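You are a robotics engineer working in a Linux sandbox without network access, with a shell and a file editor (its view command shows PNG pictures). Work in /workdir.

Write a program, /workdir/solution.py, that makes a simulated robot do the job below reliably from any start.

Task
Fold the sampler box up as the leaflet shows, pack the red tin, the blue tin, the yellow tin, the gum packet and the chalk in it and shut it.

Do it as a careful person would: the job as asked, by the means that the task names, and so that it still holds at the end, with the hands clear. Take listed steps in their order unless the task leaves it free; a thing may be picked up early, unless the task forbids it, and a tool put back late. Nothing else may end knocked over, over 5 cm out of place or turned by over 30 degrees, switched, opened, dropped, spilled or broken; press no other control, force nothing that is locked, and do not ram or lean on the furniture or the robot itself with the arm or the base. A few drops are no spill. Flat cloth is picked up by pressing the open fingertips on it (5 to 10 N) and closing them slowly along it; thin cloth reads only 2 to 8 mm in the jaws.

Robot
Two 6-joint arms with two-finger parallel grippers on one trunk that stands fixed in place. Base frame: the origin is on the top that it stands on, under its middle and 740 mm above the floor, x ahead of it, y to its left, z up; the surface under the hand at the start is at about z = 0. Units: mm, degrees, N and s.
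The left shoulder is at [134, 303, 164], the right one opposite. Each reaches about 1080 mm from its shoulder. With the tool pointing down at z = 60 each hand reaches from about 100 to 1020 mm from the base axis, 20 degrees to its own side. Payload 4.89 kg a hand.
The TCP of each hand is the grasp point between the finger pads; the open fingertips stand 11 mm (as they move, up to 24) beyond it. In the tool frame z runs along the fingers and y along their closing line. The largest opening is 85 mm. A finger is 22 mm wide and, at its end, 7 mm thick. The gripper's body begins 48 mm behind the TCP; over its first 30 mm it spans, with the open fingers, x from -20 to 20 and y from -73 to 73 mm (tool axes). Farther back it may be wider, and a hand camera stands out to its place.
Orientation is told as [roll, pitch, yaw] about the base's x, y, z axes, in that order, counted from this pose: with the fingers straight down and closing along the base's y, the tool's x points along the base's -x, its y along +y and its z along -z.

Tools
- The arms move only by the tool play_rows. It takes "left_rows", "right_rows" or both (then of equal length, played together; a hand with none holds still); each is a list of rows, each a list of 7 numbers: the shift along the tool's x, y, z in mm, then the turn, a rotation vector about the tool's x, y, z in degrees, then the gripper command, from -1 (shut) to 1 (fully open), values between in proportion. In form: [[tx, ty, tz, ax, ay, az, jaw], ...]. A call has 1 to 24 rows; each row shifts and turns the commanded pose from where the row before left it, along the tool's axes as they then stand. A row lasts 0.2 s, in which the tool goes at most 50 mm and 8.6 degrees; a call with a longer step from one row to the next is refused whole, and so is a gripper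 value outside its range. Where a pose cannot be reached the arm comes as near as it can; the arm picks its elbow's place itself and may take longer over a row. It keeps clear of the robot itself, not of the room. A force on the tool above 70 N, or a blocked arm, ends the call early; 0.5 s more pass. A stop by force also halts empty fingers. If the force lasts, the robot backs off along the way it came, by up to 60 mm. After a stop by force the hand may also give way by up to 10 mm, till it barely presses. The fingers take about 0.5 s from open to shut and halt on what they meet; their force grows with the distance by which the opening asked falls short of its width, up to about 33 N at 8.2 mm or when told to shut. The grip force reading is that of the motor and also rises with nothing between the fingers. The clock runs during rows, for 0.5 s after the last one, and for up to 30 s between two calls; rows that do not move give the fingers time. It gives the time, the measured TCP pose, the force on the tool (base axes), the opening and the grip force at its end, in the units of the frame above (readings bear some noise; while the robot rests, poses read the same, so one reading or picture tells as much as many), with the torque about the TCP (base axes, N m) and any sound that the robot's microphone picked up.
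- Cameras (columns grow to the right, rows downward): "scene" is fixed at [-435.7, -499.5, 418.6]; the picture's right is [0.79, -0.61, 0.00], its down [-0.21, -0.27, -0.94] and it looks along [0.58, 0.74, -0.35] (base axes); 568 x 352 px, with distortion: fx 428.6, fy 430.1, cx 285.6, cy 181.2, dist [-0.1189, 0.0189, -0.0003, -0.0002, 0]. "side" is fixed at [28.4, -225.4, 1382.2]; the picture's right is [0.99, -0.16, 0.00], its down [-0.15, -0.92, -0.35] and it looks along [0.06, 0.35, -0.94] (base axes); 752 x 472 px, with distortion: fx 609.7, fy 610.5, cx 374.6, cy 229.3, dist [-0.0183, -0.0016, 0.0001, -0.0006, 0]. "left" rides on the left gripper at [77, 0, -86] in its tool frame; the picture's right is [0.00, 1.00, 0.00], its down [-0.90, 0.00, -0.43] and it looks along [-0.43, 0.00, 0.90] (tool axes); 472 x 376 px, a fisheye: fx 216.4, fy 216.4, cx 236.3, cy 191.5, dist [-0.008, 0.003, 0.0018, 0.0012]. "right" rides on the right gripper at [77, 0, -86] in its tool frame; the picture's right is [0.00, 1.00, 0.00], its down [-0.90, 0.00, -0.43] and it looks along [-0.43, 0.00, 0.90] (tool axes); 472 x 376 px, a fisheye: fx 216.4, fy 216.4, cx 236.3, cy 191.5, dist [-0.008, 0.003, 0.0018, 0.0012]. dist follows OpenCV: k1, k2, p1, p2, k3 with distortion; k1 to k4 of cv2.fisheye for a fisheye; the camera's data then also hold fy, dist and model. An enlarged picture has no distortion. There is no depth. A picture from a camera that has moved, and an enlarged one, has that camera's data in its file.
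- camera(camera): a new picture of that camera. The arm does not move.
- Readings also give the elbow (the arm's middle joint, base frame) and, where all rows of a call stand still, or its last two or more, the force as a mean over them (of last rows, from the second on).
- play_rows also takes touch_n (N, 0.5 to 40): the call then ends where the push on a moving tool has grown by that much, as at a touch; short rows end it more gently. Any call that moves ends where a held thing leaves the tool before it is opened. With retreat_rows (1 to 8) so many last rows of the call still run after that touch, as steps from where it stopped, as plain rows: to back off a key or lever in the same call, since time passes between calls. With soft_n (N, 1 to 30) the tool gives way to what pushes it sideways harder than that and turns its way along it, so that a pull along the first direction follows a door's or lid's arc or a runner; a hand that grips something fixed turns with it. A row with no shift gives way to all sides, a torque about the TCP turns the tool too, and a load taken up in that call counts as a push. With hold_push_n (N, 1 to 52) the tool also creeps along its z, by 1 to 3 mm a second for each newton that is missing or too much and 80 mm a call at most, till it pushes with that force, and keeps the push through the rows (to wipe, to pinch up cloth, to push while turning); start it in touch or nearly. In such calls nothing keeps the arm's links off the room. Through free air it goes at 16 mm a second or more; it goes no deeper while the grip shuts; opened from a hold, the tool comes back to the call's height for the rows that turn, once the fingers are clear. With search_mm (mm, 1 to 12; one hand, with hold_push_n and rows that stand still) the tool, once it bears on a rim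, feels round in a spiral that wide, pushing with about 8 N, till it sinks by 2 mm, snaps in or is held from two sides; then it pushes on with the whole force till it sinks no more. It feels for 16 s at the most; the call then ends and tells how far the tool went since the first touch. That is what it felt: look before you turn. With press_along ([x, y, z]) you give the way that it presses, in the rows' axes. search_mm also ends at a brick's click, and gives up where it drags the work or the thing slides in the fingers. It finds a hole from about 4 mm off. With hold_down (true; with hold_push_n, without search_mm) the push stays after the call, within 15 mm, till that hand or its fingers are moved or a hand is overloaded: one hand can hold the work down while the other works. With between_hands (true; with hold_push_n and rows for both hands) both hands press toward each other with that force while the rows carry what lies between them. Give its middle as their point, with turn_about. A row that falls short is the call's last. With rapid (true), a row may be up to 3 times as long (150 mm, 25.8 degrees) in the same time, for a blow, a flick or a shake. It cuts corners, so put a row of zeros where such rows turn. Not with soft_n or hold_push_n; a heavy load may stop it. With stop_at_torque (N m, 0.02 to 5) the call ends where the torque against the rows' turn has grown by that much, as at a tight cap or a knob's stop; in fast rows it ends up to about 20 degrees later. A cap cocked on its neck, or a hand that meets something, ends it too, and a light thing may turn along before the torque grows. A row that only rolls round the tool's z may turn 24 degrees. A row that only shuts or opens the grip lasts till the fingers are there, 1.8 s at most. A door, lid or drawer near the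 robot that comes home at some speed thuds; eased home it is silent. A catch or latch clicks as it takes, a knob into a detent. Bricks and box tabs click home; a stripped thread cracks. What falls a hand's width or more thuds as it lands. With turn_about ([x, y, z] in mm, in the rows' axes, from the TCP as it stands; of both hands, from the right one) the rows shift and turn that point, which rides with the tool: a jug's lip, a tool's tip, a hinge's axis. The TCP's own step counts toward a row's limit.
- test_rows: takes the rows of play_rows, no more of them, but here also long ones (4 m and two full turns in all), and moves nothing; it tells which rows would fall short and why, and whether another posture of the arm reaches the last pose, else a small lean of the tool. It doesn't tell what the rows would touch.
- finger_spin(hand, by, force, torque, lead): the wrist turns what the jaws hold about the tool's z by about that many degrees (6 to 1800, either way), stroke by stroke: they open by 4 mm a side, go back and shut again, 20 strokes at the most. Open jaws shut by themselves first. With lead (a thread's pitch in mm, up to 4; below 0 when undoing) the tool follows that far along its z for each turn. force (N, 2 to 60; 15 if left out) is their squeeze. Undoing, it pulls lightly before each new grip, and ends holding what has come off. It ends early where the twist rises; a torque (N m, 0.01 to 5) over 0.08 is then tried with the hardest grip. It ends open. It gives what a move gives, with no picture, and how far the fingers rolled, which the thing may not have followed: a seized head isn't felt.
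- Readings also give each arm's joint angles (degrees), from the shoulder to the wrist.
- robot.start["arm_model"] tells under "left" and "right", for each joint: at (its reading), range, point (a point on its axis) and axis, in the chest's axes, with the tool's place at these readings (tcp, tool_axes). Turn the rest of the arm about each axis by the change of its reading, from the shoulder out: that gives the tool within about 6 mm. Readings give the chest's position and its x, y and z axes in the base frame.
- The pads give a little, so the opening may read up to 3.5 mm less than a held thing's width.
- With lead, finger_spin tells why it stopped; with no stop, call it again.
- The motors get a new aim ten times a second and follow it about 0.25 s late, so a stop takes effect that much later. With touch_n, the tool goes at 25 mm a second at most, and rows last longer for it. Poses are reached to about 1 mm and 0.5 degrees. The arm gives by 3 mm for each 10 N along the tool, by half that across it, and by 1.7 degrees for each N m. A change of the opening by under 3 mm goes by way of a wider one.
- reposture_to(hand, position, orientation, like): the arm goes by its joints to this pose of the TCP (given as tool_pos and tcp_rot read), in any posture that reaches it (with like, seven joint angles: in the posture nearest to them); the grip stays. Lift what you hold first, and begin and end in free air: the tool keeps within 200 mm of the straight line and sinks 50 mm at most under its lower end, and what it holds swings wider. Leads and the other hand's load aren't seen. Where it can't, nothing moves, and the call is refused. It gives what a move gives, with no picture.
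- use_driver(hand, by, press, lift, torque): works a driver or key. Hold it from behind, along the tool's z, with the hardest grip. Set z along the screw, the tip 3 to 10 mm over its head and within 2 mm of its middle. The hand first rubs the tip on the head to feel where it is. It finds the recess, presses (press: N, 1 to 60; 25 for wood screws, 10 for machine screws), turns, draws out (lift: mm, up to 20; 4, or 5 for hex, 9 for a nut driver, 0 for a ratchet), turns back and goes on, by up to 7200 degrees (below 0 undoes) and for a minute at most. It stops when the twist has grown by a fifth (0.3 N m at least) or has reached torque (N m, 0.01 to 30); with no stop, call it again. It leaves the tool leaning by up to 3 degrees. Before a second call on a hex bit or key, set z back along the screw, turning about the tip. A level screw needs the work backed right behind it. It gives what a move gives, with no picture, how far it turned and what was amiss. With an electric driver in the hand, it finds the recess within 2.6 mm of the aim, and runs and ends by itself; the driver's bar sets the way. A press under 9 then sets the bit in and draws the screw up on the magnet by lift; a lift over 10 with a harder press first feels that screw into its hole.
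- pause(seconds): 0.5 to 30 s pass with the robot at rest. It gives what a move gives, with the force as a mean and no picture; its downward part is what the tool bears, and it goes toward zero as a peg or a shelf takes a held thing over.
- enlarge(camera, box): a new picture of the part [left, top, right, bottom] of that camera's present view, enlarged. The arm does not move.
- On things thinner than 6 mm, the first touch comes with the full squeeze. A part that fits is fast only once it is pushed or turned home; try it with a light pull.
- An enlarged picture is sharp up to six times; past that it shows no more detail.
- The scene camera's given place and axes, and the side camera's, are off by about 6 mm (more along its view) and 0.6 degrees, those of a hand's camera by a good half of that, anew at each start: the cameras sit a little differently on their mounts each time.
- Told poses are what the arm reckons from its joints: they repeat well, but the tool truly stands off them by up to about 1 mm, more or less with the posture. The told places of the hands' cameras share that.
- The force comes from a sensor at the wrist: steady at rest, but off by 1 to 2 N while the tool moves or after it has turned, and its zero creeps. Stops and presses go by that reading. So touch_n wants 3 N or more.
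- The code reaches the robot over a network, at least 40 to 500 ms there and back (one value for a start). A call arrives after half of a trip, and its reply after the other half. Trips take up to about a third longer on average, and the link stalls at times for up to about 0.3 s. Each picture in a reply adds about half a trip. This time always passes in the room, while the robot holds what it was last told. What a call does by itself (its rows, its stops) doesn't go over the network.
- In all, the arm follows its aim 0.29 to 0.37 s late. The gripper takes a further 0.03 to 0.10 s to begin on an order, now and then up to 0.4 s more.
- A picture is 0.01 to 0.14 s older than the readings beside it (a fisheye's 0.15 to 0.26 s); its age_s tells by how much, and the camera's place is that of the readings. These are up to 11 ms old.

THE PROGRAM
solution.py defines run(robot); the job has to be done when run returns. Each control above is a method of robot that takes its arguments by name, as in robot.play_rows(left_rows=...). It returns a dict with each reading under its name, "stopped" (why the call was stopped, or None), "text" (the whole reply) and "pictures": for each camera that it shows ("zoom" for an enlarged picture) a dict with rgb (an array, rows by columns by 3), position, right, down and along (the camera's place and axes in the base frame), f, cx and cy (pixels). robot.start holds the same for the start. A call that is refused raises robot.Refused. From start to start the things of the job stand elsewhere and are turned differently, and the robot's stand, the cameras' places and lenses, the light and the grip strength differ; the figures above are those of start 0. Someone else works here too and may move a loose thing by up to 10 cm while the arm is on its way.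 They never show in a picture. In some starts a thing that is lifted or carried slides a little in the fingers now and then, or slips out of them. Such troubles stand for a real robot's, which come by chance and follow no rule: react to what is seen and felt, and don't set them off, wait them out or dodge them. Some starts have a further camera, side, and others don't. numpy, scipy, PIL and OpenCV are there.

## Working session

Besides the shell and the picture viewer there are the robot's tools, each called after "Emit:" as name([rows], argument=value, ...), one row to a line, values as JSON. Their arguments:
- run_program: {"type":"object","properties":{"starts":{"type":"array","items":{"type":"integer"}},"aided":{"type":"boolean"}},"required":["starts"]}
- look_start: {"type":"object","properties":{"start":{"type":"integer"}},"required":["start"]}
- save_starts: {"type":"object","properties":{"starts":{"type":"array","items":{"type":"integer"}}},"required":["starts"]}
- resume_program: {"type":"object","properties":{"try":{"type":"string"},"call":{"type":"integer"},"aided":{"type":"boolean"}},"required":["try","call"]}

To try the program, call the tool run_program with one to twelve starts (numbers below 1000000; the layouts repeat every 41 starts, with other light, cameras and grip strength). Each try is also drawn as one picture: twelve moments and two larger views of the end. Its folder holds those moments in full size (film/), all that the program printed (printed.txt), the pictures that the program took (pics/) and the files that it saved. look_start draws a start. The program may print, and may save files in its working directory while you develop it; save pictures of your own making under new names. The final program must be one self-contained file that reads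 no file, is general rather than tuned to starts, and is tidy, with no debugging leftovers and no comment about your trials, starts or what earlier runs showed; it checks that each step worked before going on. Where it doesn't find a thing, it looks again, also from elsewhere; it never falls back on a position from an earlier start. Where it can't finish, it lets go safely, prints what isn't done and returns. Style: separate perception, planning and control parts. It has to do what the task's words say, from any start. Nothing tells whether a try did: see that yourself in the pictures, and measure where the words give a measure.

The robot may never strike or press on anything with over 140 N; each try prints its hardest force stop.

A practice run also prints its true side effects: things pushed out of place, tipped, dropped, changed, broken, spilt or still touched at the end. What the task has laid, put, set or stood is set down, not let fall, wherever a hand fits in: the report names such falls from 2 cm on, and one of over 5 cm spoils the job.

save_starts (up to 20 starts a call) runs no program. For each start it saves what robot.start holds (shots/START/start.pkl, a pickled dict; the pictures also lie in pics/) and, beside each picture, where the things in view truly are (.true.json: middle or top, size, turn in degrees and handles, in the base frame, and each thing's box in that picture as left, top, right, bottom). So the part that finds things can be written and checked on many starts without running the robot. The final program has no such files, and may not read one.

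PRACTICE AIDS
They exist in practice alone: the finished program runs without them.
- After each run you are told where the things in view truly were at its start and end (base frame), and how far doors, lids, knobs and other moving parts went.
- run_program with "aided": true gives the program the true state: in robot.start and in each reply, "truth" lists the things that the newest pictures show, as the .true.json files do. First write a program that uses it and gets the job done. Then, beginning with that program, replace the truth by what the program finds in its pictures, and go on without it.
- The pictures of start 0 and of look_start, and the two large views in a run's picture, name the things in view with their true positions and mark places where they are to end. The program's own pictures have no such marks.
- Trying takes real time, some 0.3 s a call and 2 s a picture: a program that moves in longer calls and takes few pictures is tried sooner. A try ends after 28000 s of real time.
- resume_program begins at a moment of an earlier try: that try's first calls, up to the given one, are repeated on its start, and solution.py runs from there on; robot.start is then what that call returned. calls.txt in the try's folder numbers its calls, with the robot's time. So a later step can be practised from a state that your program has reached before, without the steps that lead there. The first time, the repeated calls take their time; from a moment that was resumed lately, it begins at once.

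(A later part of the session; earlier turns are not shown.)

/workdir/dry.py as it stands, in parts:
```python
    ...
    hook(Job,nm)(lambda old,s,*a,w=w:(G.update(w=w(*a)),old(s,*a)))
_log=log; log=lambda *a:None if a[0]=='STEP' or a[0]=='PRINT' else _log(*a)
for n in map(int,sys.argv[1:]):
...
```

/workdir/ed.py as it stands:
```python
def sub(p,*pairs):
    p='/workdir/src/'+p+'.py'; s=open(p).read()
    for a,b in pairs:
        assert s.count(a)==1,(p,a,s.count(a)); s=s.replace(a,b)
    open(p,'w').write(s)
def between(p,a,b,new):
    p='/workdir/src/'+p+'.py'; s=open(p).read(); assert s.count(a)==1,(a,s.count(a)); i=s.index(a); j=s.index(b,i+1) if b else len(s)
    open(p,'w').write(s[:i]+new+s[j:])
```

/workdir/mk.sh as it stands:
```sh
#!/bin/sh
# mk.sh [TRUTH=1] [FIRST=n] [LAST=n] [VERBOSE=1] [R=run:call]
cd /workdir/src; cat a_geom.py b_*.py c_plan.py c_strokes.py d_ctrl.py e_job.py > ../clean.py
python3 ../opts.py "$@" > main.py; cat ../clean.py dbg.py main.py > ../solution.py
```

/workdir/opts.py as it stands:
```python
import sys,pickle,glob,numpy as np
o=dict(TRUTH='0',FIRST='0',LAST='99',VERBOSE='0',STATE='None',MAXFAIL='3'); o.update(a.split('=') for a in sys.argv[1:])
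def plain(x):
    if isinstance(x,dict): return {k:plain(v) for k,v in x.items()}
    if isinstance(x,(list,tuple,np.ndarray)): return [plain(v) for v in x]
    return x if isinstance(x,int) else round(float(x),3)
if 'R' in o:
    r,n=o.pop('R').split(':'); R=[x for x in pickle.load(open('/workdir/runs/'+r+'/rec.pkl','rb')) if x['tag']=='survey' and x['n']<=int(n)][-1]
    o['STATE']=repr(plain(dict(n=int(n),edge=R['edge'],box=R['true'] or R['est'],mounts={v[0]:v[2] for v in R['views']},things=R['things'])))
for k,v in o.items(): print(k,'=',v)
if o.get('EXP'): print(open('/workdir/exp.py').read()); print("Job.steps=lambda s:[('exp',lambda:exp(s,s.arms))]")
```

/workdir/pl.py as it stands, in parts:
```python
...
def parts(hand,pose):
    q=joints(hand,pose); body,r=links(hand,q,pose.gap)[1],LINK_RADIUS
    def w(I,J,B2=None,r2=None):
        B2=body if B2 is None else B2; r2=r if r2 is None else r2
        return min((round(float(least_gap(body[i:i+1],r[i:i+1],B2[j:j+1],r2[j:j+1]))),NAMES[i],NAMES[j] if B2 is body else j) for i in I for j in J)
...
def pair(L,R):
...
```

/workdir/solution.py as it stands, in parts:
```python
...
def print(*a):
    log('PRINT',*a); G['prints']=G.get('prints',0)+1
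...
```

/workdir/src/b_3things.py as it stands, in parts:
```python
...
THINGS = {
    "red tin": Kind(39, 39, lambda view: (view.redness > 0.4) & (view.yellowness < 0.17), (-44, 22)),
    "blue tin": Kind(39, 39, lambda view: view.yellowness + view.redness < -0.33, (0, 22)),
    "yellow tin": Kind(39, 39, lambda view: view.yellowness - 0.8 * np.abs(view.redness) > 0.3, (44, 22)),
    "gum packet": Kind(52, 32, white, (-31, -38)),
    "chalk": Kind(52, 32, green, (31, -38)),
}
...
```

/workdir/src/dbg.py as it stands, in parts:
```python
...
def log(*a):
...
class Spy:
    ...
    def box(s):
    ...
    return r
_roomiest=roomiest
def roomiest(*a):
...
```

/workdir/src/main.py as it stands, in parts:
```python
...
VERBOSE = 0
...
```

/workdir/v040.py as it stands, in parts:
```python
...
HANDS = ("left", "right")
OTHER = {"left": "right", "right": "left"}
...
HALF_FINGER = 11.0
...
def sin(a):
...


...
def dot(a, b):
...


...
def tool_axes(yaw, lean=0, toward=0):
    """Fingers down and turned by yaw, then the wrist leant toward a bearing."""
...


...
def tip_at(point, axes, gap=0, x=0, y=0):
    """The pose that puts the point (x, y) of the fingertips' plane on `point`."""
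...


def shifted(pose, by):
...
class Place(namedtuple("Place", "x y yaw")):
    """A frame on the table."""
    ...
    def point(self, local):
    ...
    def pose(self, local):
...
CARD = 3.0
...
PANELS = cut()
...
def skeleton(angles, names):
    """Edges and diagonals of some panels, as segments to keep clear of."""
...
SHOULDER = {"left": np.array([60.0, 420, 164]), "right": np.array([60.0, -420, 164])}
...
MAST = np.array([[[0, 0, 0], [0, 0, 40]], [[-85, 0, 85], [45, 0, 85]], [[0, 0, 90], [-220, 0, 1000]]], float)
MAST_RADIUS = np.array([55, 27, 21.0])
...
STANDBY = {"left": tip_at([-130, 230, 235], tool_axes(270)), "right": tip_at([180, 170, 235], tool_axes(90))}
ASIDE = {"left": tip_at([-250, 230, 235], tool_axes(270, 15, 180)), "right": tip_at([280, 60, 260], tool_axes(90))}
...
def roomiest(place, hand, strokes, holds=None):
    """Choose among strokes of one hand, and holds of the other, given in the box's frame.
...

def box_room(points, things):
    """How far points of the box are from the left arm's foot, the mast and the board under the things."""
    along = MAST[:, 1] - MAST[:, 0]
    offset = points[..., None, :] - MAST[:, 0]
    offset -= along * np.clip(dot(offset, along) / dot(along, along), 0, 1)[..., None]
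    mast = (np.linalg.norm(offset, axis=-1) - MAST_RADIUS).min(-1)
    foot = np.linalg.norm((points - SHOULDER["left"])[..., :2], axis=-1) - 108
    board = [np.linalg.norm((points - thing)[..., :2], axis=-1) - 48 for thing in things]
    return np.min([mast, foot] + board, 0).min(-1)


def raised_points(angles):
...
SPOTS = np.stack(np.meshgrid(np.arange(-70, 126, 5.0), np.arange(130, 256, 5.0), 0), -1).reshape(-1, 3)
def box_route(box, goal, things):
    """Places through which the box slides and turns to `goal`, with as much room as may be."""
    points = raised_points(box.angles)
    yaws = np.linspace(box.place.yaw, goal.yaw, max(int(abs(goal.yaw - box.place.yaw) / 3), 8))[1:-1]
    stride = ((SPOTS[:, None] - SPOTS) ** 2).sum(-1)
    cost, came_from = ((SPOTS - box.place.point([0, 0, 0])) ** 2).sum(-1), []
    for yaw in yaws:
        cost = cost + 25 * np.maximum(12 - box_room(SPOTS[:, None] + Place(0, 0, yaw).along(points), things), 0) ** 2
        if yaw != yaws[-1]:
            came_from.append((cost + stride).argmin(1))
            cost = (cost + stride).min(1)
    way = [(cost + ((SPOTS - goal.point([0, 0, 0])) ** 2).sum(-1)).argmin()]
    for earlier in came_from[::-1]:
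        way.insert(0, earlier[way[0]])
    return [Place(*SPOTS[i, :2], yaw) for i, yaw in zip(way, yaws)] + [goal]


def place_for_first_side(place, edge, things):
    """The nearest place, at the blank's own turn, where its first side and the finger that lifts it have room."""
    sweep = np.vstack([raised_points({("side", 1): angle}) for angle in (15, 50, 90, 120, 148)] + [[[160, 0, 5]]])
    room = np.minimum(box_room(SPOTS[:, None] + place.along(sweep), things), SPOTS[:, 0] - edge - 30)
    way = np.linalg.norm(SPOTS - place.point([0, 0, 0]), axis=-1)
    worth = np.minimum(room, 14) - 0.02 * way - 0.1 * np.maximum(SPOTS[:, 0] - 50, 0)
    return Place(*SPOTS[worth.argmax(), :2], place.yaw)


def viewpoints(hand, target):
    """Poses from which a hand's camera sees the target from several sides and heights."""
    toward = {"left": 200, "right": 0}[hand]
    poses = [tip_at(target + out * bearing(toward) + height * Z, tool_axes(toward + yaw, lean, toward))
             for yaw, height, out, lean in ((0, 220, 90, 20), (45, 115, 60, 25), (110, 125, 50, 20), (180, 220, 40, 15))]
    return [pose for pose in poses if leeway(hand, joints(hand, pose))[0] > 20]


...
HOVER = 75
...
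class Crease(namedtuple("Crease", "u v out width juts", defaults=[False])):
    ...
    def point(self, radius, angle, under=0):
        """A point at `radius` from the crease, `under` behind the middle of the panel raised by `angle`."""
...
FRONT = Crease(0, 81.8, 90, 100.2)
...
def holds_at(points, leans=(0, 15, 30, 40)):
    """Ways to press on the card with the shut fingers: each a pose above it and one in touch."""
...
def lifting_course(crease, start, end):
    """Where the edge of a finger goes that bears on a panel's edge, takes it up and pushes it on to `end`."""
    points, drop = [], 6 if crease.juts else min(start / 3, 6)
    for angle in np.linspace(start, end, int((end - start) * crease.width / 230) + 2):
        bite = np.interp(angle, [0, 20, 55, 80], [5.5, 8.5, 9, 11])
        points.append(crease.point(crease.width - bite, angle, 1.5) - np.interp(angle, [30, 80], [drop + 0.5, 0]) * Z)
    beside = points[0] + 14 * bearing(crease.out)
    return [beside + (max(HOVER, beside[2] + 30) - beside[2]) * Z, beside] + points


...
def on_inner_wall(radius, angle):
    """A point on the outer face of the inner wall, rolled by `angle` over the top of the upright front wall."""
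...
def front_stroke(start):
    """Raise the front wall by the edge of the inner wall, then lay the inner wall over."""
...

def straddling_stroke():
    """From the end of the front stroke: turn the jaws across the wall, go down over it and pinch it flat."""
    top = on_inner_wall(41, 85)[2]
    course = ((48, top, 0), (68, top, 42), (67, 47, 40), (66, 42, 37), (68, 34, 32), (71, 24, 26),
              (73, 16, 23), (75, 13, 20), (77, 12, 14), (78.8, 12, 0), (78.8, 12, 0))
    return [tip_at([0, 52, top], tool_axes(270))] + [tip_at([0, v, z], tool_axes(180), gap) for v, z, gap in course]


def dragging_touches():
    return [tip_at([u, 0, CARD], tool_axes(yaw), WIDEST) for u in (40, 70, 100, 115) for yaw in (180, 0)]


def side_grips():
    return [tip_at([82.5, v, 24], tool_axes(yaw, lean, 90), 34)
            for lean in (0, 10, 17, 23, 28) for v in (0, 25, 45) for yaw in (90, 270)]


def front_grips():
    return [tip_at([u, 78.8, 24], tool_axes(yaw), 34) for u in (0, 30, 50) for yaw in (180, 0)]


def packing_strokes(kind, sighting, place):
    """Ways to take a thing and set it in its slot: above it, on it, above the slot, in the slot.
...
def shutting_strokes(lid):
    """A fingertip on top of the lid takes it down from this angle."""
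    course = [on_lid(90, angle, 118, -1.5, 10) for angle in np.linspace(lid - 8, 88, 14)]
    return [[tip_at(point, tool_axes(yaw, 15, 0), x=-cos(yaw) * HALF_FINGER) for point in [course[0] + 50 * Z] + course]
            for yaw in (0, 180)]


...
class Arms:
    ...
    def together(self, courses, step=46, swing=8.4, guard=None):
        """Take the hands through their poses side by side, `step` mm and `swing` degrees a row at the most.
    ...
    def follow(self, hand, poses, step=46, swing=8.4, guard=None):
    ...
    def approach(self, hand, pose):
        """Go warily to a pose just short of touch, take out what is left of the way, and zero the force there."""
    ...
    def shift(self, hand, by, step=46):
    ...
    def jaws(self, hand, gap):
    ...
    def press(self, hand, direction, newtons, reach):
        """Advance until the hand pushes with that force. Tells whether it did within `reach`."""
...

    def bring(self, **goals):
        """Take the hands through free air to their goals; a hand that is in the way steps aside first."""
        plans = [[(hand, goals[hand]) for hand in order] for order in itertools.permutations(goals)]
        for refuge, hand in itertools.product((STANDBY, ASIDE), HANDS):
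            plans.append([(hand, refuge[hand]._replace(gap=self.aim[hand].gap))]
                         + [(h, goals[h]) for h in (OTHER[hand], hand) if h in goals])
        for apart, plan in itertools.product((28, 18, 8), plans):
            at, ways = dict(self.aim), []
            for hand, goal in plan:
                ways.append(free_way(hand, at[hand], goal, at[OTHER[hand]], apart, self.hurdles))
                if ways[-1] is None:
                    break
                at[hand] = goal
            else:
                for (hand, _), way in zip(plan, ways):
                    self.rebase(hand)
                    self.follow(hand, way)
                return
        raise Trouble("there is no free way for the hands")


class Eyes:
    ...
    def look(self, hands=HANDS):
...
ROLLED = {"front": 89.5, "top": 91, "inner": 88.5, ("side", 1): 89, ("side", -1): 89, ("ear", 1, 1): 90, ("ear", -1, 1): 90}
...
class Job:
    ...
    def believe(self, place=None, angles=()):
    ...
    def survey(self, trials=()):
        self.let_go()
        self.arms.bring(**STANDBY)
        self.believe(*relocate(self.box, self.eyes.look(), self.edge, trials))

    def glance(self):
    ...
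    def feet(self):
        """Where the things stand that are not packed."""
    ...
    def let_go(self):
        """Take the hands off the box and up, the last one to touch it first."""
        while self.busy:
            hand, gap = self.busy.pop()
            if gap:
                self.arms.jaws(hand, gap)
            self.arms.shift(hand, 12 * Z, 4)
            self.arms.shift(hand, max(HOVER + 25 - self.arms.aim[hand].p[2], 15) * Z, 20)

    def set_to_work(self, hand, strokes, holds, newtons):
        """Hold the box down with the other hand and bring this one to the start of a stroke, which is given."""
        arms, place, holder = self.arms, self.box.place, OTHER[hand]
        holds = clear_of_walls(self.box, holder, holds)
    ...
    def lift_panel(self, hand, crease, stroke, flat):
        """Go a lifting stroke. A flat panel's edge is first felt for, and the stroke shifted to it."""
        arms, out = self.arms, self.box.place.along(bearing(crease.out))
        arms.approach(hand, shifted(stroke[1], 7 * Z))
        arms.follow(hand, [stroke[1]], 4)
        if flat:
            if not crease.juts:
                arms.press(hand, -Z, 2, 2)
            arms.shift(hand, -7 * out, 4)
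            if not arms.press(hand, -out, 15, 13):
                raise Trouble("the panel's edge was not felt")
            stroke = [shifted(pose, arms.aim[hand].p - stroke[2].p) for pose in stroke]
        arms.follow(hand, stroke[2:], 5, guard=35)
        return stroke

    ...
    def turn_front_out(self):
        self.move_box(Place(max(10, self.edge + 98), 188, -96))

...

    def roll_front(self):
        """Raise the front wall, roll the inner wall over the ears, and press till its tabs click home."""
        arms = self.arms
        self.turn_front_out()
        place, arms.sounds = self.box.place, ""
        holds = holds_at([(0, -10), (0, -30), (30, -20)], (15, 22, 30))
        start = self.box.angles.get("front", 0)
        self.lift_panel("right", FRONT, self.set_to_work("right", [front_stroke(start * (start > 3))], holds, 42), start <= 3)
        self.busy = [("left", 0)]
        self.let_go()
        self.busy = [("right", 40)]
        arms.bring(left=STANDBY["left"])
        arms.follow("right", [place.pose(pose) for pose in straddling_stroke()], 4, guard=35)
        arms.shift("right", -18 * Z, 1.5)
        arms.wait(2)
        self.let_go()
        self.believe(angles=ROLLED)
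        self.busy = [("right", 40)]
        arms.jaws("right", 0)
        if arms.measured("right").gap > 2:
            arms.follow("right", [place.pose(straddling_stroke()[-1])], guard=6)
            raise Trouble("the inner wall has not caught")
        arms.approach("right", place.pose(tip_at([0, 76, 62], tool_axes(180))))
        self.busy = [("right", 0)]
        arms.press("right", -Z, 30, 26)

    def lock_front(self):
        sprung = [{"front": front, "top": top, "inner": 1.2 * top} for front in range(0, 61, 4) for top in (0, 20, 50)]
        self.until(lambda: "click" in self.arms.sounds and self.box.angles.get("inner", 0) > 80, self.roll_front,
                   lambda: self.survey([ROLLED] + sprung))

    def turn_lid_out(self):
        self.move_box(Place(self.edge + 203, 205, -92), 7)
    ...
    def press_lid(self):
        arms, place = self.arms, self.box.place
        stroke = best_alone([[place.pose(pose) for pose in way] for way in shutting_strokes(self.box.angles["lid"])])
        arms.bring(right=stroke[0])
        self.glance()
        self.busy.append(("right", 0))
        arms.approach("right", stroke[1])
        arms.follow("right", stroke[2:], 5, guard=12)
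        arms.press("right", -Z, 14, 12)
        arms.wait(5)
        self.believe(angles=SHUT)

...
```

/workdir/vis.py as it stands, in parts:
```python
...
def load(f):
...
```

View /workdir/m.png

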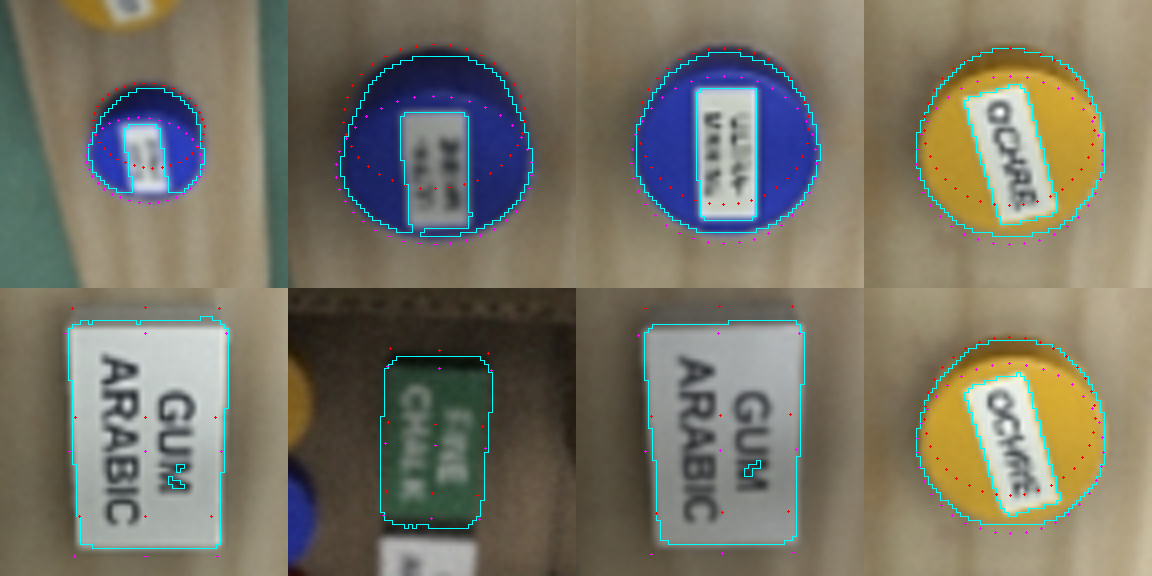

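```bash
cd /workdir && export OMP_NUM_THREADS=1 OPENBLAS_NUM_THREADS=1 && python3 - <<'E'
exec(open('ed.py').read())
sub('b_3things',('view.redness < -0.33','view.redness < -0.14'),('(-44, 22)','(-48, 22)'),('(44, 22)','(48, 22)'),('(-31, -38)','(-35, -38)'),('(31, -38)','(35, -38)'))
between('c_plan','def box_room','SPOTS =','''def box_room(spots, points, things):
    """For the box at each spot: how far its points are from the left arm's foot, the mast and the things' board.

    Card that lies flat slides under the robot's feet.
    """
    raised = spots[:, None] + points[points[:, 2] > CARD]
    along = MAST[:, 1] - MAST[:, 0]
    offset = raised[..., None, :] - MAST[:, 0]
    offset -= along * np.clip(dot(offset, along) / dot(along, along), 0, 1)[..., None]
    room = np.minimum((np.linalg.norm(offset, axis=-1) - MAST_RADIUS).min(-1),
                      np.linalg.norm((raised - SHOULDER["left"])[..., :2], axis=-1) - 108).min(-1)
    row = np.array(sorted(things, key=lambda foot: foot[1]))
    for middle in [*row, *(row[1:] + row[:-1]) / 2]:
        room = np.minimum(room, np.linalg.norm((spots[:, None] + points - middle)[..., :2], axis=-1).min(-1) - 46)
    return room


def panel_points(angles):
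    edges = skeleton(angles, PANELS)
    return np.unique(np.linspace(edges[:, 0], edges[:, 1], 4, endpoint=False).reshape(-1, 3).round(), axis=0)


''')
sub('c_plan',('points = raised_points(box.angles)','points = panel_points(box.angles)'),
('box_room(SPOTS[:, None] + Place(0, 0, yaw).along(points), things)','box_room(SPOTS, Place(0, 0, yaw).along(points), things)'),
('[raised_points({','[panel_points({'),('box_room(SPOTS[:, None] + place.along(sweep), things)','box_room(SPOTS, place.along(sweep), things)'),
('''def viewpoints(''','''def risen(pose):
    """Straight above a pose, and higher than the leaflet."""
    return shifted(pose, max(345 - pose.p[2], 1) * Z)


def viewpoints('''))
between('c_strokes','def straddling_stroke','def dragging_touches','''def straddling_stroke():
    """From the end of the front stroke: turn the jaws across the wall and go down over it."""
    top = on_inner_wall(41, 85)[2]
    course = ((48, top, 0), (68, top, 42), (67, 47, 40), (66, 42, 37), (68, 34, 32), (71, 24, 26))
    return [tip_at([0, 52, top], tool_axes(270))] + [tip_at([0, v, z], tool_axes(180), gap) for v, z, gap in course]


def pinching_strokes():
    """From there: pinch the wall flat, leaning away to leave room for the other hand."""
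    course = ((73, 16, 23), (75, 13, 20), (77, 11, 14), (78.8, 10, 0), (78.8, 10, 0), (78.8, 6, 0))
    return [[tip_at([0, v, z + HALF_FINGER * sin(lean)], tool_axes(180, lean, 0), gap) for v, z, gap in course]
            for lean in (10, 15, 20, 25)]


def latching_presses():
    """The fingertips' end on top of the rolled wall: each a pose above it and one in touch."""
    touches = [tip_at([u, 75, 54 + 6.5 * sin(lean)], tool_axes(toward + spin, lean, toward))
               for lean in (15, 22, 30) for u in (-50, -62) for toward in range(0, 360, 20) for spin in (90, 270)]
    return [[shifted(touch, 45 * Z), touch] for touch in touches]


''')
sub('c_strokes',('np.linspace(lid - 8, 88, 14)','np.linspace(lid - 8, 92.7, 14)'))
between('d_ctrl','    def bring(self','        for apart, plan','''    def bring(self, steady=False, **goals):
        """Take the hands through free air to their goals. Unless `steady`, a hand in the way steps aside first."""
        plans = [[(hand, goals[hand]) for hand in order] for order in itertools.permutations(goals)]
        for refuge, hand in itertools.product(() if steady else (STANDBY, ASIDE), HANDS):
            plans.append([(hand, refuge[hand]._replace(gap=self.aim[hand].gap))]
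                         + [(h, goals[h]) for h in (OTHER[hand], hand) if h in goals])
''')
between('e_job','    def roll_front','    def lock_front','''    def roll_front(self):
        """Raise the front wall and lay the inner wall over the ears."""
        holds = holds_at([(0, -10), (0, -30), (30, -20)], (15, 22, 30))
        start = self.box.angles.get("front", 0)
        self.lift_panel("right", FRONT, self.set_to_work("right", [front_stroke(start * (start > 3))], holds, 42), start <= 3)
        self.busy = [("left", 0)]
        self.let_go()
        self.busy = [("right", 0)]
        self.arms.bring(steady=True, left=STANDBY["left"])

    def latch_front(self):
        """One hand pinches the rolled wall flat, the other presses on it till its tabs click into the floor."""
        self.turn_front_out()
        arms, place = self.arms, self.box.place
        straddle, pinches, presses = straddling_stroke(), pinching_strokes(), latching_presses()
        _, i, j = roomiest(place, "right", pinches, presses)
        above, touch = map(place.pose, presses[j])
        if self.box.angles.get("inner", 0) < 80:
            self.roll_front()
        else:
            straddle = straddle[2:]
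            arms.bring(right=shifted(place.pose(straddle[0]), 40 * Z))
        arms.sounds, self.busy = "", [("right", 40)]
        arms.follow("right", [place.pose(pose) for pose in straddle + pinches[i]], 4, 6, guard=35)
        arms.bring(steady=True, left=above)
        self.busy.insert(0, ("left", 0))
        arms.approach("left", shifted(touch, 8 * Z))
        for newtons in (20, 32, 45):
            if "click" not in arms.sounds:
                arms.press("left", -Z, newtons, 25)

''')
sub('e_job',('> 80, self.roll_front,','> 80, self.latch_front,'),
('''        self.arms.bring(**STANDBY)
        views = self.eyes.look()
''','''        self.arms.together({hand: [risen(self.arms.aim[hand])] for hand in HANDS})
        self.arms.bring(**STANDBY)
        views = self.eyes.look()
'''),('''        arms.press("right", -Z, 14, 12)
''',''),('stroke[2:], 5, guard=12)','stroke[2:], 5, guard=14)'))
sub('dbg',('''_roomiest=roomiest''','''_route=box_route
def box_route(box,goal,things):
    R=_route(box,goal,things); P=panel_points(box.angles); m=[box_room(p.point([[0,0,0]]),p.along(P),things)[0] for p in R]; i=np.argmin(m)
    if m[i]<3 or VERBOSE: log('   route room %.0f at'%m[i],np.array(R[i]),'x',min(p.x for p in R),max(p.x for p in R))
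    return R
_roomiest=roomiest'''))
E
./mk.sh; (python3 dry.py $(seq 0 2 39) > d1.txt 2>&1 &) ; python3 dry.py $(seq 1 2 39) > d2.txt 2>&1; sleep 20; cat d1.txt d2.txt | grep -v "raise_lid\|room left 14" | sed 's/ calls.*//; s/move_box., //; s/  */ /g' | tr -d "'" | tr '\n' ';' | sed 's/== start \([0-9]*\);/<\1\n/g'
```

```text
84 room right 13;156 room right 14;177 TIGHT (3, both) [survey, let_go];178 TIGHT (4, both) [survey, let_go];179 TIGHT (11, both) [survey, let_go];182 room right 14;203 TIGHT (3, both) [survey, let_go];204 TIGHT (4, both) [survey, let_go];205 TIGHT (11, both) [survey, let_go];208 room right 14;229 TIGHT (3, both) [survey, let_go];230 TIGHT (4, both) [survey, let_go];231 TIGHT (11, both) [survey, let_go];234 room right 14;255 TIGHT (3, both) [survey, let_go];256 TIGHT (4, both) [survey, let_go];257 TIGHT (11, both) [survey, let_go];<0
82 room right 13;154 room right 14;175 TIGHT (3, both) [survey, let_go];176 TIGHT (4, both) [survey, let_go];177 TIGHT (11, both) [survey, let_go];180 room right 14;201 TIGHT (3, both) [survey, let_go];202 TIGHT (4, both) [survey, let_go];203 TIGHT (11, both) [survey, let_go];206 room right 14;227 TIGHT (3, both) [survey, let_go];228 TIGHT (4, both) [survey, let_go];229 TIGHT (11, both) [survey, let_go];232 room right 14;253 TIGHT (3, both) [survey, let_go];254 TIGHT (4, both) [survey, let_go];255 TIGHT (11, both) [survey, let_go];<2
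84 room right 13;156 room right 14;177 TIGHT (3, both) [survey, let_go];178 TIGHT (4, both) [survey, let_go];179 TIGHT (11, both) [survey, let_go];182 room right 14;203 TIGHT (3, both) [survey, let_go];204 TIGHT (4, both) [survey, let_go];205 TIGHT (11, both) [survey, let_go];208 room right 14;229 TIGHT (3, both) [survey, let_go];230 TIGHT (4, both) [survey, let_go];231 TIGHT (11, both) [survey, let_go];234 room right 14;255 TIGHT (3, both) [survey, let_go];256 TIGHT (4, both) [survey, let_go];257 TIGHT (11, both) [survey, let_go];<4
83 room right 13;155 room right 14;176 TIGHT (3, both) [survey, let_go];177 TIGHT (4, both) [survey, let_go];178 TIGHT (11, both) [survey, let_go];181 room right 14;202 TIGHT (3, both) [survey, let_go];203 TIGHT (4, both) [survey, let_go];204 TIGHT (11, both) [survey, let_go];207 room right 14;228 TIGHT (3, both) [survey, let_go];229 TIGHT (4, both) [survey, let_go];230 TIGHT (11, both) [survey, let_go];233 room right 14;254 TIGHT (3, both) [survey, let_go];255 TIGHT (4, both) [survey, let_go];256 TIGHT (11, both) [survey, let_go];<6
84 room right 13;156 room right 14;177 TIGHT (3, both) [survey, let_go];178 TIGHT (4, both) [survey, let_go];179 TIGHT (11, both) [survey, let_go];182 room right 14;203 TIGHT (3, both) [survey, let_go];204 TIGHT (4, both) [survey, let_go];205 TIGHT (11, both) [survey, let_go];208 room right 14;229 TIGHT (3, both) [survey, let_go];230 TIGHT (4, both) [survey, let_go];231 TIGHT (11, both) [survey, let_go];234 room right 14;255 TIGHT (3, both) [survey, let_go];256 TIGHT (4, both) [survey, let_go];257 TIGHT (11, both) [survey, let_go];<8
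83 room right 13;155 room right 14;176 TIGHT (3, both) [survey, let_go];177 TIGHT (4, both) [survey, let_go];178 TIGHT (11, both) [survey, let_go];181 room right 14;202 TIGHT (3, both) [survey, let_go];203 TIGHT (4, both) [survey, let_go];204 TIGHT (11, both) [survey, let_go];207 room right 14;228 TIGHT (3, both) [survey, let_go];229 TIGHT (4, both) [survey, let_go];230 TIGHT (11, both) [survey, let_go];233 room right 14;254 TIGHT (3, both) [survey, let_go];255 TIGHT (4, both) [survey, let_go];256 TIGHT (11, both) [survey, let_go];<10
84 room right 13;156 room right 14;177 TIGHT (3, both) [survey, let_go];178 TIGHT (4, both) [survey, let_go];179 TIGHT (11, both) [survey, let_go];182 room right 14;203 TIGHT (3, both) [survey, let_go];204 TIGHT (4, both) [survey, let_go];205 TIGHT (11, both) [survey, let_go];208 room right 14;229 TIGHT (3, both) [survey, let_go];230 TIGHT (4, both) [survey, let_go];231 TIGHT (11, both) [survey, let_go];234 room right 14;255 TIGHT (3, both) [survey, let_go];256 TIGHT (4, both) [survey, let_go];257 TIGHT (11, both) [survey, let_go];<12
84 room right 13;156 room right 14;177 TIGHT (3, both) [survey, let_go];178 TIGHT (4, both) [survey, let_go];179 TIGHT (11, both) [survey, let_go];182 room right 14;203 TIGHT (3, both) [survey, let_go];204 TIGHT (4, both) [survey, let_go];205 TIGHT (11, both) [survey, let_go];208 room right 14;229 TIGHT (3, both) [survey, let_go];230 TIGHT (4, both) [survey, let_go];231 TIGHT (11, both) [survey, let_go];234 room right 14;255 TIGHT (3, both) [survey, let_go];256 TIGHT (4, both) [survey, let_go];257 TIGHT (11, both) [survey, let_go];<14
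145 TIGHT (11, left) [fold_sides_and_ears, fold_ear];<16
84 room right 13;156 room right 14;177 TIGHT (3, both) [survey, let_go];178 TIGHT (4, both) [survey, let_go];179 TIGHT (11, both) [survey, let_go];182 room right 14;203 TIGHT (3, both) [survey, let_go];204 TIGHT (4, both) [survey, let_go];205 TIGHT (11, both) [survey, let_go];208 room right 14;229 TIGHT (3, both) [survey, let_go];230 TIGHT (4, both) [survey, let_go];231 TIGHT (11, both) [survey, let_go];234 room right 14;255 TIGHT (3, both) [survey, let_go];256 TIGHT (4, both) [survey, let_go];257 TIGHT (11, both) [survey, let_go];<18
35 room right 15;84 room right 13;156 room right 14;177 TIGHT (3, both) [survey, let_go];178 TIGHT (4, both) [survey, let_go];179 TIGHT (11, both) [survey, let_go];182 room right 14;203 TIGHT (3, both) [survey, let_go];204 TIGHT (4, both) [survey, let_go];205 TIGHT (11, both) [survey, let_go];208 room right 14;229 TIGHT (3, both) [survey, let_go];230 TIGHT (4, both) [survey, let_go];231 TIGHT (11, both) [survey, let_go];234 room right 14;255 TIGHT (3, both) [survey, let_go];256 TIGHT (4, both) [survey, let_go];257 TIGHT (11, both) [survey, let_go];<20
84 room right 13;156 room right 14;177 TIGHT (3, both) [survey, let_go];178 TIGHT (4, both) [survey, let_go];179 TIGHT (11, both) [survey, let_go];182 room right 14;203 TIGHT (3, both) [survey, let_go];204 TIGHT (4, both) [survey, let_go];205 TIGHT (11, both) [survey, let_go];208 room right 14;229 TIGHT (3, both) [survey, let_go];230 TIGHT (4, both) [survey, let_go];231 TIGHT (11, both) [survey, let_go];234 room right 14;255 TIGHT (3, both) [survey, let_go];256 TIGHT (4, both) [survey, let_go];257 TIGHT (11, both) [survey, let_go];<22
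84 room right 13;156 room right 14;177 TIGHT (3, both) [survey, let_go];178 TIGHT (4, both) [survey, let_go];179 TIGHT (11, both) [survey, let_go];182 room right 14;203 TIGHT (3, both) [survey, let_go];204 TIGHT (4, both) [survey, let_go];205 TIGHT (11, both) [survey, let_go];208 room right 14;229 TIGHT (3, both) [survey, let_go];230 TIGHT (4, both) [survey, let_go];231 TIGHT (11, both) [survey, let_go];234 room right 14;255 TIGHT (3, both) [survey, let_go];256 TIGHT (4, both) [survey, let_go];257 TIGHT (11, both) [survey, let_go];<24
75 room right 13;147 room right 14;168 TIGHT (3, both) [survey, let_go];169 TIGHT (4, both) [survey, let_go];170 TIGHT (11, both) [survey, let_go];173 room right 14;194 TIGHT (3, both) [survey, let_go];195 TIGHT (4, both) [survey, let_go];196 TIGHT (11, both) [survey, let_go];199 room right 14;220 TIGHT (3, both) [survey, let_go];221 TIGHT (4, both) [survey, let_go];222 TIGHT (11, both) [survey, let_go];225 room right 14;246 TIGHT (3, both) [survey, let_go];247 TIGHT (4, both) [survey, let_go];248 TIGHT (11, both) [survey, let_go];<26
26 room right 17;84 room right 13;156 room right 14;177 TIGHT (3, both) [survey, let_go];178 TIGHT (4, both) [survey, let_go];179 TIGHT (11, both) [survey, let_go];182 room right 14;203 TIGHT (3, both) [survey, let_go];204 TIGHT (4, both) [survey, let_go];205 TIGHT (11, both) [survey, let_go];208 room right 14;229 TIGHT (3, both) [survey, let_go];230 TIGHT (4, both) [survey, let_go];231 TIGHT (11, both) [survey, let_go];234 room right 14;255 TIGHT (3, both) [survey, let_go];256 TIGHT (4, both) [survey, let_go];257 TIGHT (11, both) [survey, let_go];<28
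143 TIGHT (11, left) [fold_sides_and_ears, fold_ear];<30
84 room right 13;156 room right 14;177 TIGHT (3, both) [survey, let_go];178 TIGHT (4, both) [survey, let_go];179 TIGHT (11, both) [survey, let_go];182 room right 14;203 TIGHT (3, both) [survey, let_go];204 TIGHT (4, both) [survey, let_go];205 TIGHT (11, both) [survey, let_go];208 room right 14;229 TIGHT (3, both) [survey, let_go];230 TIGHT (4, both) [survey, let_go];231 TIGHT (11, both) [survey, let_go];234 room right 14;255 TIGHT (3, both) [survey, let_go];256 TIGHT (4, both) [survey, let_go];257 TIGHT (11, both) [survey, let_go];<32
84 room right 13;156 room right 14;177 TIGHT (3, both) [survey, let_go];178 TIGHT (4, both) [survey, let_go];179 TIGHT (11, both) [survey, let_go];182 room right 14;203 TIGHT (3, both) [survey, let_go];204 TIGHT (4, both) [survey, let_go];205 TIGHT (11, both) [survey, let_go];208 room right 14;229 TIGHT (3, both) [survey, let_go];230 TIGHT (4, both) [survey, let_go];231 TIGHT (11, both) [survey, let_go];234 room right 14;255 TIGHT (3, both) [survey, let_go];256 TIGHT (4, both) [survey, let_go];257 TIGHT (11, both) [survey, let_go];<34
84 room right 13;156 room right 14;177 TIGHT (3, both) [survey, let_go];178 TIGHT (4, both) [survey, let_go];179 TIGHT (11, both) [survey, let_go];182 room right 14;203 TIGHT (3, both) [survey, let_go];204 TIGHT (4, both) [survey, let_go];205 TIGHT (11, both) [survey, let_go];208 room right 14;229 TIGHT (3, both) [survey, let_go];230 TIGHT (4, both) [survey, let_go];231 TIGHT (11, both) [survey, let_go];234 room right 14;255 TIGHT (3, both) [survey, let_go];256 TIGHT (4, both) [survey, let_go];257 TIGHT (11, both) [survey, let_go];<36
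83 room right 13;155 room right 14;176 TIGHT (3, both) [survey, let_go];177 TIGHT (4, both) [survey, let_go];178 TIGHT (11, both) [survey, let_go];181 room right 14;202 TIGHT (3, both) [survey, let_go];203 TIGHT (4, both) [survey, let_go];204 TIGHT (11, both) [survey, let_go];207 room right 14;228 TIGHT (3, both) [survey, let_go];229 TIGHT (4, both) [survey, let_go];230 TIGHT (11, both) [survey, let_go];233 room right 14;254 TIGHT (3, both) [survey, let_go];255 TIGHT (4, both) [survey, let_go];256 TIGHT (11, both) [survey, let_go];<38
84 room right 13;156 room right 14;177 TIGHT (3, both) [survey, let_go];178 TIGHT (4, both) [survey, let_go];179 TIGHT (11, both) [survey, let_go];182 room right 14;203 TIGHT (3, both) [survey, let_go];204 TIGHT (4, both) [survey, let_go];205 TIGHT (11, both) [survey, let_go];208 room right 14;229 TIGHT (3, both) [survey, let_go];230 TIGHT (4, both) [survey, let_go];231 TIGHT (11, both) [survey, let_go];234 room right 14;255 TIGHT (3, both) [survey, let_go];256 TIGHT (4, both) [survey, let_go];257 TIGHT (11, both) [survey, let_go];<1
83 room right 13;155 room right 14;176 TIGHT (3, both) [survey, let_go];177 TIGHT (4, both) [survey, let_go];178 TIGHT (11, both) [survey, let_go];181 room right 14;202 TIGHT (3, both) [survey, let_go];203 TIGHT (4, both) [survey, let_go];204 TIGHT (11, both) [survey, let_go];207 room right 14;228 TIGHT (3, both) [survey, let_go];229 TIGHT (4, both) [survey, let_go];230 TIGHT (11, both) [survey, let_go];233 room right 14;254 TIGHT (3, both) [survey, let_go];255 TIGHT (4, both) [survey, let_go];256 TIGHT (11, both) [survey, let_go];<3
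84 room right 13;156 room right 14;177 TIGHT (3, both) [survey, let_go];178 TIGHT (4, both) [survey, let_go];179 TIGHT (11, both) [survey, let_go];182 room right 14;203 TIGHT (3, both) [survey, let_go];204 TIGHT (4, both) [survey, let_go];205 TIGHT (11, both) [survey, let_go];208 room right 14;229 TIGHT (3, both) [survey, let_go];230 TIGHT (4, both) [survey, let_go];231 TIGHT (11, both) [survey, let_go];234 room right 14;255 TIGHT (3, both) [survey, let_go];256 TIGHT (4, both) [survey, let_go];257 TIGHT (11, both) [survey, let_go];<5
145 TIGHT (11, left) [fold_sides_and_ears, fold_ear];<7
84 room right 13;156 room right 14;177 TIGHT (3, both) [survey, let_go];178 TIGHT (4, both) [survey, let_go];179 TIGHT (11, both) [survey, let_go];182 room right 14;203 TIGHT (3, both) [survey, let_go];204 TIGHT (4, both) [survey, let_go];205 TIGHT (11, both) [survey, let_go];208 room right 14;229 TIGHT (3, both) [survey, let_go];230 TIGHT (4, both) [survey, let_go];231 TIGHT (11, both) [survey, let_go];234 room right 14;255 TIGHT (3, both) [survey, let_go];256 TIGHT (4, both) [survey, let_go];257 TIGHT (11, both) [survey, let_go];<9
142 TIGHT (11, left) [fold_sides_and_ears, fold_ear];<11
84 room right 13;156 room right 14;177 TIGHT (3, both) [survey, let_go];178 TIGHT (4, both) [survey, let_go];179 TIGHT (11, both) [survey, let_go];182 room right 14;203 TIGHT (3, both) [survey, let_go];204 TIGHT (4, both) [survey, let_go];205 TIGHT (11, both) [survey, let_go];208 room right 14;229 TIGHT (3, both) [survey, let_go];230 TIGHT (4, both) [survey, let_go];231 TIGHT (11, both) [survey, let_go];234 room right 14;255 TIGHT (3, both) [survey, let_go];256 TIGHT (4, both) [survey, let_go];257 TIGHT (11, both) [survey, let_go];<13
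84 room right 13;156 room right 14;177 TIGHT (3, both) [survey, let_go];178 TIGHT (4, both) [survey, let_go];179 TIGHT (11, both) [survey, let_go];182 room right 14;203 TIGHT (3, both) [survey, let_go];204 TIGHT (4, both) [survey, let_go];205 TIGHT (11, both) [survey, let_go];208 room right 14;229 TIGHT (3, both) [survey, let_go];230 TIGHT (4, both) [survey, let_go];231 TIGHT (11, both) [survey, let_go];234 room right 14;255 TIGHT (3, both) [survey, let_go];256 TIGHT (4, both) [survey, let_go];257 TIGHT (11, both) [survey, let_go];<15
83 room right 13;155 room right 14;176 TIGHT (3, both) [survey, let_go];177 TIGHT (4, both) [survey, let_go];178 TIGHT (11, both) [survey, let_go];181 room right 14;202 TIGHT (3, both) [survey, let_go];203 TIGHT (4, both) [survey, let_go];204 TIGHT (11, both) [survey, let_go];207 room right 14;228 TIGHT (3, both) [survey, let_go];229 TIGHT (4, both) [survey, let_go];230 TIGHT (11, both) [survey, let_go];233 room right 14;254 TIGHT (3, both) [survey, let_go];255 TIGHT (4, both) [survey, let_go];256 TIGHT (11, both) [survey, let_go];<17
84 room right 13;156 room right 14;177 TIGHT (3, both) [survey, let_go];178 TIGHT (4, both) [survey, let_go];179 TIGHT (11, both) [survey, let_go];182 room right 14;203 TIGHT (3, both) [survey, let_go];204 TIGHT (4, both) [survey, let_go];205 TIGHT (11, both) [survey, let_go];208 room right 14;229 TIGHT (3, both) [survey, let_go];230 TIGHT (4, both) [survey, let_go];231 TIGHT (11, both) [survey, let_go];234 room right 14;255 TIGHT (3, both) [survey, let_go];256 TIGHT (4, both) [survey, let_go];257 TIGHT (11, both) [survey, let_go];<19
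145 TIGHT (11, left) [fold_sides_and_ears, fold_ear];<21
83 room right 13;155 room right 14;176 TIGHT (3, both) [survey, let_go];177 TIGHT (4, both) [survey, let_go];178 TIGHT (11, both) [survey, let_go];181 room right 14;202 TIGHT (3, both) [survey, let_go];203 TIGHT (4, both) [survey, let_go];204 TIGHT (11, both) [survey, let_go];207 room right 14;228 TIGHT (3, both) [survey, let_go];229 TIGHT (4, both) [survey, let_go];230 TIGHT (11, both) [survey, let_go];233 room right 14;254 TIGHT (3, both) [survey, let_go];255 TIGHT (4, both) [survey, let_go];256 TIGHT (11, both) [survey, let_go];<23
84 room right 13;156 room right 14;177 TIGHT (3, both) [survey, let_go];178 TIGHT (4, both) [survey, let_go];179 TIGHT (11, both) [survey, let_go];182 room right 14;203 TIGHT (3, both) [survey, let_go];204 TIGHT (4, both) [survey, let_go];205 TIGHT (11, both) [survey, let_go];208 room right 14;229 TIGHT (3, both) [survey, let_go];230 TIGHT (4, both) [survey, let_go];231 TIGHT (11, both) [survey, let_go];234 room right 14;255 TIGHT (3, both) [survey, let_go];256 TIGHT (4, both) [survey, let_go];257 TIGHT (11, both) [survey, let_go];<25
84 room right 13;156 room right 14;177 TIGHT (3, both) [survey, let_go];178 TIGHT (4, both) [survey, let_go];179 TIGHT (11, both) [survey, let_go];182 room right 14;203 TIGHT (3, both) [survey, let_go];204 TIGHT (4, both) [survey, let_go];205 TIGHT (11, both) [survey, let_go];208 room right 14;229 TIGHT (3, both) [survey, let_go];230 TIGHT (4, both) [survey, let_go];231 TIGHT (11, both) [survey, let_go];234 room right 14;255 TIGHT (3, both) [survey, let_go];256 TIGHT (4, both) [survey, let_go];257 TIGHT (11, both) [survey, let_go];<27
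145 TIGHT (11, left) [fold_sides_and_ears, fold_ear];<29
83 room right 13;155 room right 14;176 TIGHT (3, both) [survey, let_go];177 TIGHT (4, both) [survey, let_go];178 TIGHT (11, both) [survey, let_go];181 room right 14;202 TIGHT (3, both) [survey, let_go];203 TIGHT (4, both) [survey, let_go];204 TIGHT (11, both) [survey, let_go];207 room right 14;228 TIGHT (3, both) [survey, let_go];229 TIGHT (4, both) [survey, let_go];230 TIGHT (11, both) [survey, let_go];233 room right 14;254 TIGHT (3, both) [survey, let_go];255 TIGHT (4, both) [survey, let_go];256 TIGHT (11, both) [survey, let_go];<31
84 room right 13;156 room right 14;177 TIGHT (3, both) [survey, let_go];178 TIGHT (4, both) [survey, let_go];179 TIGHT (11, both) [survey, let_go];182 room right 14;203 TIGHT (3, both) [survey, let_go];204 TIGHT (4, both) [survey, let_go];205 TIGHT (11, both) [survey, let_go];208 room right 14;229 TIGHT (3, both) [survey, let_go];230 TIGHT (4, both) [survey, let_go];231 TIGHT (11, both) [survey, let_go];234 room right 14;255 TIGHT (3, both) [survey, let_go];256 TIGHT (4, both) [survey, let_go];257 TIGHT (11, both) [survey, let_go];<33
84 room right 13;156 room right 14;177 TIGHT (3, both) [survey, let_go];178 TIGHT (4, both) [survey, let_go];179 TIGHT (11, both) [survey, let_go];182 room right 14;203 TIGHT (3, both) [survey, let_go];204 TIGHT (4, both) [survey, let_go];205 TIGHT (11, both) [survey, let_go];208 room right 14;229 TIGHT (3, both) [survey, let_go];230 TIGHT (4, both) [survey, let_go];231 TIGHT (11, both) [survey, let_go];234 room right 14;255 TIGHT (3, both) [survey, let_go];256 TIGHT (4, both) [survey, let_go];257 TIGHT (11, both) [survey, let_go];<35
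84 room right 13;156 room right 14;177 TIGHT (3, both) [survey, let_go];178 TIGHT (4, both) [survey, let_go];179 TIGHT (11, both) [survey, let_go];182 room right 14;203 TIGHT (3, both) [survey, let_go];204 TIGHT (4, both) [survey, let_go];205 TIGHT (11, both) [survey, let_go];208 room right 14;229 TIGHT (3, both) [survey, let_go];230 TIGHT (4, both) [survey, let_go];231 TIGHT (11, both) [survey, let_go];234 room right 14;255 TIGHT (3, both) [survey, let_go];256 TIGHT (4, both) [survey, let_go];257 TIGHT (11, both) [survey, let_go];<37
84 room right 13;156 room right 14;177 TIGHT (3, both) [survey, let_go];178 TIGHT (4, both) [survey, let_go];179 TIGHT (11, both) [survey, let_go];182 room right 14;203 TIGHT (3, both) [survey, let_go];204 TIGHT (4, both) [survey, let_go];205 TIGHT (11, both) [survey, let_go];208 room right 14;229 TIGHT (3, both) [survey, let_go];230 TIGHT (4, both) [survey, let_go];231 TIGHT (11, both) [survey, let_go];234 room right 14;255 TIGHT (3, both) [survey, let_go];256 TIGHT (4, both) [survey, let_go];257 TIGHT (11, both) [survey, let_go];<39
```

```bash
cd /workdir && export OMP_NUM_THREADS=1 OPENBLAS_NUM_THREADS=1 && cat > dry.sh <<'E'
#!/bin/bash
# dry.sh N... : mock-run solution.py on these layouts, aggregated output
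cd /workdir; export OMP_NUM_THREADS=1 OPENBLAS_NUM_THREADS=1; rm -f /tmp/dry_*.txt
echo "$@" | tr ' ' '\n' | xargs -P2 -I{} sh -c 'python3 dry.py {} > /tmp/dry_{}.txt 2>&1'
python3 - <<'P'
import glob,re,collections
D=collections.defaultdict(set)
for f in glob.glob('/tmp/dry_*.txt'):
    for l in open(f):
        if l.startswith('==') or 'raise_lid' in l: continue
        D[re.sub(r'^\d+ +','',l.strip()).replace("'",'')[:110]].add(int(f[9:-4]))
for k,v in sorted(D.items())[:40]: print(k,sorted(v) if len(v)<8 else f'x{len(v)}')
P
E
chmod +x dry.sh; sed -i "s/if a\[0\]=='STEP' or a\[0\]=='PRINT' else/if a[0]=='STEP' else/" dry.py; cat > t.py <<'E'
exec(open('/workdir/pl.py').read())
import json
o=[]
for n in range(40):
    T={tuple(t['centre']) for f in glob.glob(f'shots/{n}/pics/*.true.json') for t in json.load(open(f))['things'] if t['name'] in('tin','chalk','gum packet')}
    T=np.array(sorted(T,key=lambda c:c[1])); k=np.polyfit(T[:,1],T[:,0],1)
    if T[0,1]-50<190 and T[-1,1]+50>140: o.append((round(np.polyval(k,165)-40),n))
print(sorted(o)[:12])
for x in(10,25,40):
  for y in(188,205):
    place=Place(x,y,-96); P,H=pinching_strokes(),latching_presses(); r,i,j=roomiest(place,'right',P,H); R=place.pose(P[i][-1]); L=place.pose(H[j][1])
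    a,b=parts('right',R),parts('left',L); print(x,y,round(r),i,j,'R',a['mast'],'L',b['self'],b['q'][2],pair(L,R),'out',pair(L,shifted(R,-75*R.R[:,2])._replace(gap=40)),parts('right',shifted(R,-75*R.R[:,2]))['mast'])
E
python3 t.py
```

```text
[(222, 28), (225, 10), (225, 15), (227, 19), (228, 35), (228, 37), (232, 25), (233, 4), (236, 17), (236, 36), (237, 12), (238, 6)]
10 188 14 3 41 R (16, 'cam', 1) L (14, 'sh', 'kn') 151.0 (16, 'kn', 'w3') out (28, 'kn', 'f2') (31, 'cam', 1)
10 205 10 2 187 R (14, 'w2', 2) L (10, 'sh', 'kn') 147.0 (16, 'w3', 'w3') out (26, 'w3', 'kn') (31, 'w2', 2)
25 188 22 3 187 R (24, 'cam', 1) L (35, 'sh', 'kn') 145.0 (25, 'w3', 'w3') out (40, 'w3', 'kn') (37, 'cam', 1)
25 205 19 3 187 R (22, 'w2', 2) L (19, 'sh', 'kn') 146.0 (25, 'w3', 'w3') out (40, 'w3', 'kn') (43, 'cam', 1)
40 188 30 3 153 R (34, 'cam', 1) L (30, 'sh', 'kn') 145.0 (35, 'w3', 'w3') out (50, 'w3', 'f2') (45, 'cam', 1)
40 205 24 3 187 R (33, 'w2', 2) L (29, 'sh', 'kn') 145.0 (25, 'w3', 'w3') out (40, 'w3', 'kn') (51, 'cam', 1)
```

```bash
cd /workdir && export OMP_NUM_THREADS=1 OPENBLAS_NUM_THREADS=1 && python3 - <<'E'
exec(open('ed.py').read())
sub('c_plan',('def risen(','''def place_for_front(edge, things):
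    """With the front toward the things, as far out as leaves room for a finger between it and their board."""
    places = [Place(max(x, edge + 98), 188, -96) for x in range(26, 7, -2)]
    roomy = (place for place in places if box_room(place.point([[0, 0, 0]]), place.along([[0, 211, 5]]), things)[0] > 1)
    return next(roomy, places[-1])


def risen('''))
sub('c_strokes',('points[0] + 14 * bearing','points[0] + 12 * bearing'))
sub('e_job',('Place(max(10, self.edge + 98), 188, -96)','place_for_front(self.edge, self.feet())'),('-7 * out, 4','-5 * out, 4'),
('''                arms.press("left", -Z, newtons, 25)
''','''                arms.press("left", -Z, newtons, 25)
        self.believe(angles=ROLLED)
'''),
('''            if gap:
                self.arms.jaws(hand, gap)
            self.arms.shift(hand, 12 * Z, 4)
            self.arms.shift(hand, max(HOVER + 25 - self.arms.aim[hand].p[2], 15) * Z, 20)
''','''            up = Z
            if gap:
                self.arms.jaws(hand, gap)
                up = self.arms.aim[hand].R[:, 2] / self.arms.aim[hand].R[2, 2]
            self.arms.shift(hand, 12 * up, 4)
            self.arms.shift(hand, max(HOVER + 25 - self.arms.aim[hand].p[2], 15) * up, 20)
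'''))
E
./mk.sh; ./dry.sh 0 1 3 7 8 20 24 26 28 36 37 10 2>&1; sed -n '/STEP pack the gum/,/STEP check/p' runs/040_start3/log.txt | cut -c1-110;  sed -n '632,642p' runs/040_start3/calls.txt | tr '\n' ';'
```

```text
PRINT The box is folded, packed and shut. x12
TIGHT (10, right) [survey, let_go] [28, 36]
TIGHT (11, left) [fold_sides_and_ears, fold_ear] [7]
TIGHT (11, right) [survey, let_go] [10, 28, 37]
TIGHT (12, right) [lock_front, latch_front] [28]
TIGHT (12, right) [survey, let_go] [10, 28, 37]
TIGHT (3, both) [pack, put_in] [1]
TIGHT (4, right) [pack, put_in] [37]
TIGHT (4, right) [survey, let_go] [37]
TIGHT (5, right) [survey, let_go] [37]
TIGHT (9, right) [pack, put_in] [36]
TIGHT (9, right) [survey, let_go] [36, 37]
room left 13 [37]
room left 14 x12
room right 12 [28]
room right 13 [1, 10, 37]
room right 14 [10, 37]
room right 15 [20]
room right 17 [28]
room right 4 [37]
room right 9 [36]
630 STEP pack the gum packet t=1182
641 PRINT Trying again: the gum packet is not in the jaws
649 S [121.4 206.5 -92.4]  | err [-14.9   0.7  -0.3] front:4 top:7 1s
674 S [121.4 206.5 -92.4]  | err [-15.6   0.7  -0.3] front:4 top:7 1s
678 STEP pack the chalk t=1254
691   !! stopped in row 17 (right hand): the force on the tool changed by as much as was asked; the commanded 
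693   !! stopped in row 17 (right hand): the force on the tool changed by as much as was asked; the commanded 
693 PRINT Trying again: the chalk did not go down into its place
701 S [104.1 207.2 -92.4] back=45 | err [ 2.   0.1 -0.4] front:4 top:7 flap:-3 w-:3 1s
718   !! stopped in row 18 (right hand): the force on the tool changed by as much as was asked; the commanded 
726 S [104.1 207.2 -92.4]  | err [ 2.2  0.1 -0.4] front:4 top:7 flap:-4 w-:3 1s
729 STEP check the packing t=1341
632 1186.6 s play_rows;633 1187.8 s pause;634 1188.0 s camera;635 1191.8 s play_rows;636 1192.8 s play_rows;637 1193.9 s play_rows;638 1195.0 s play_rows;639 1196.2 s pause;640 1197.6 s play_rows;641 1198.7 s play_rows;642 1200.4 s play_rows;
```

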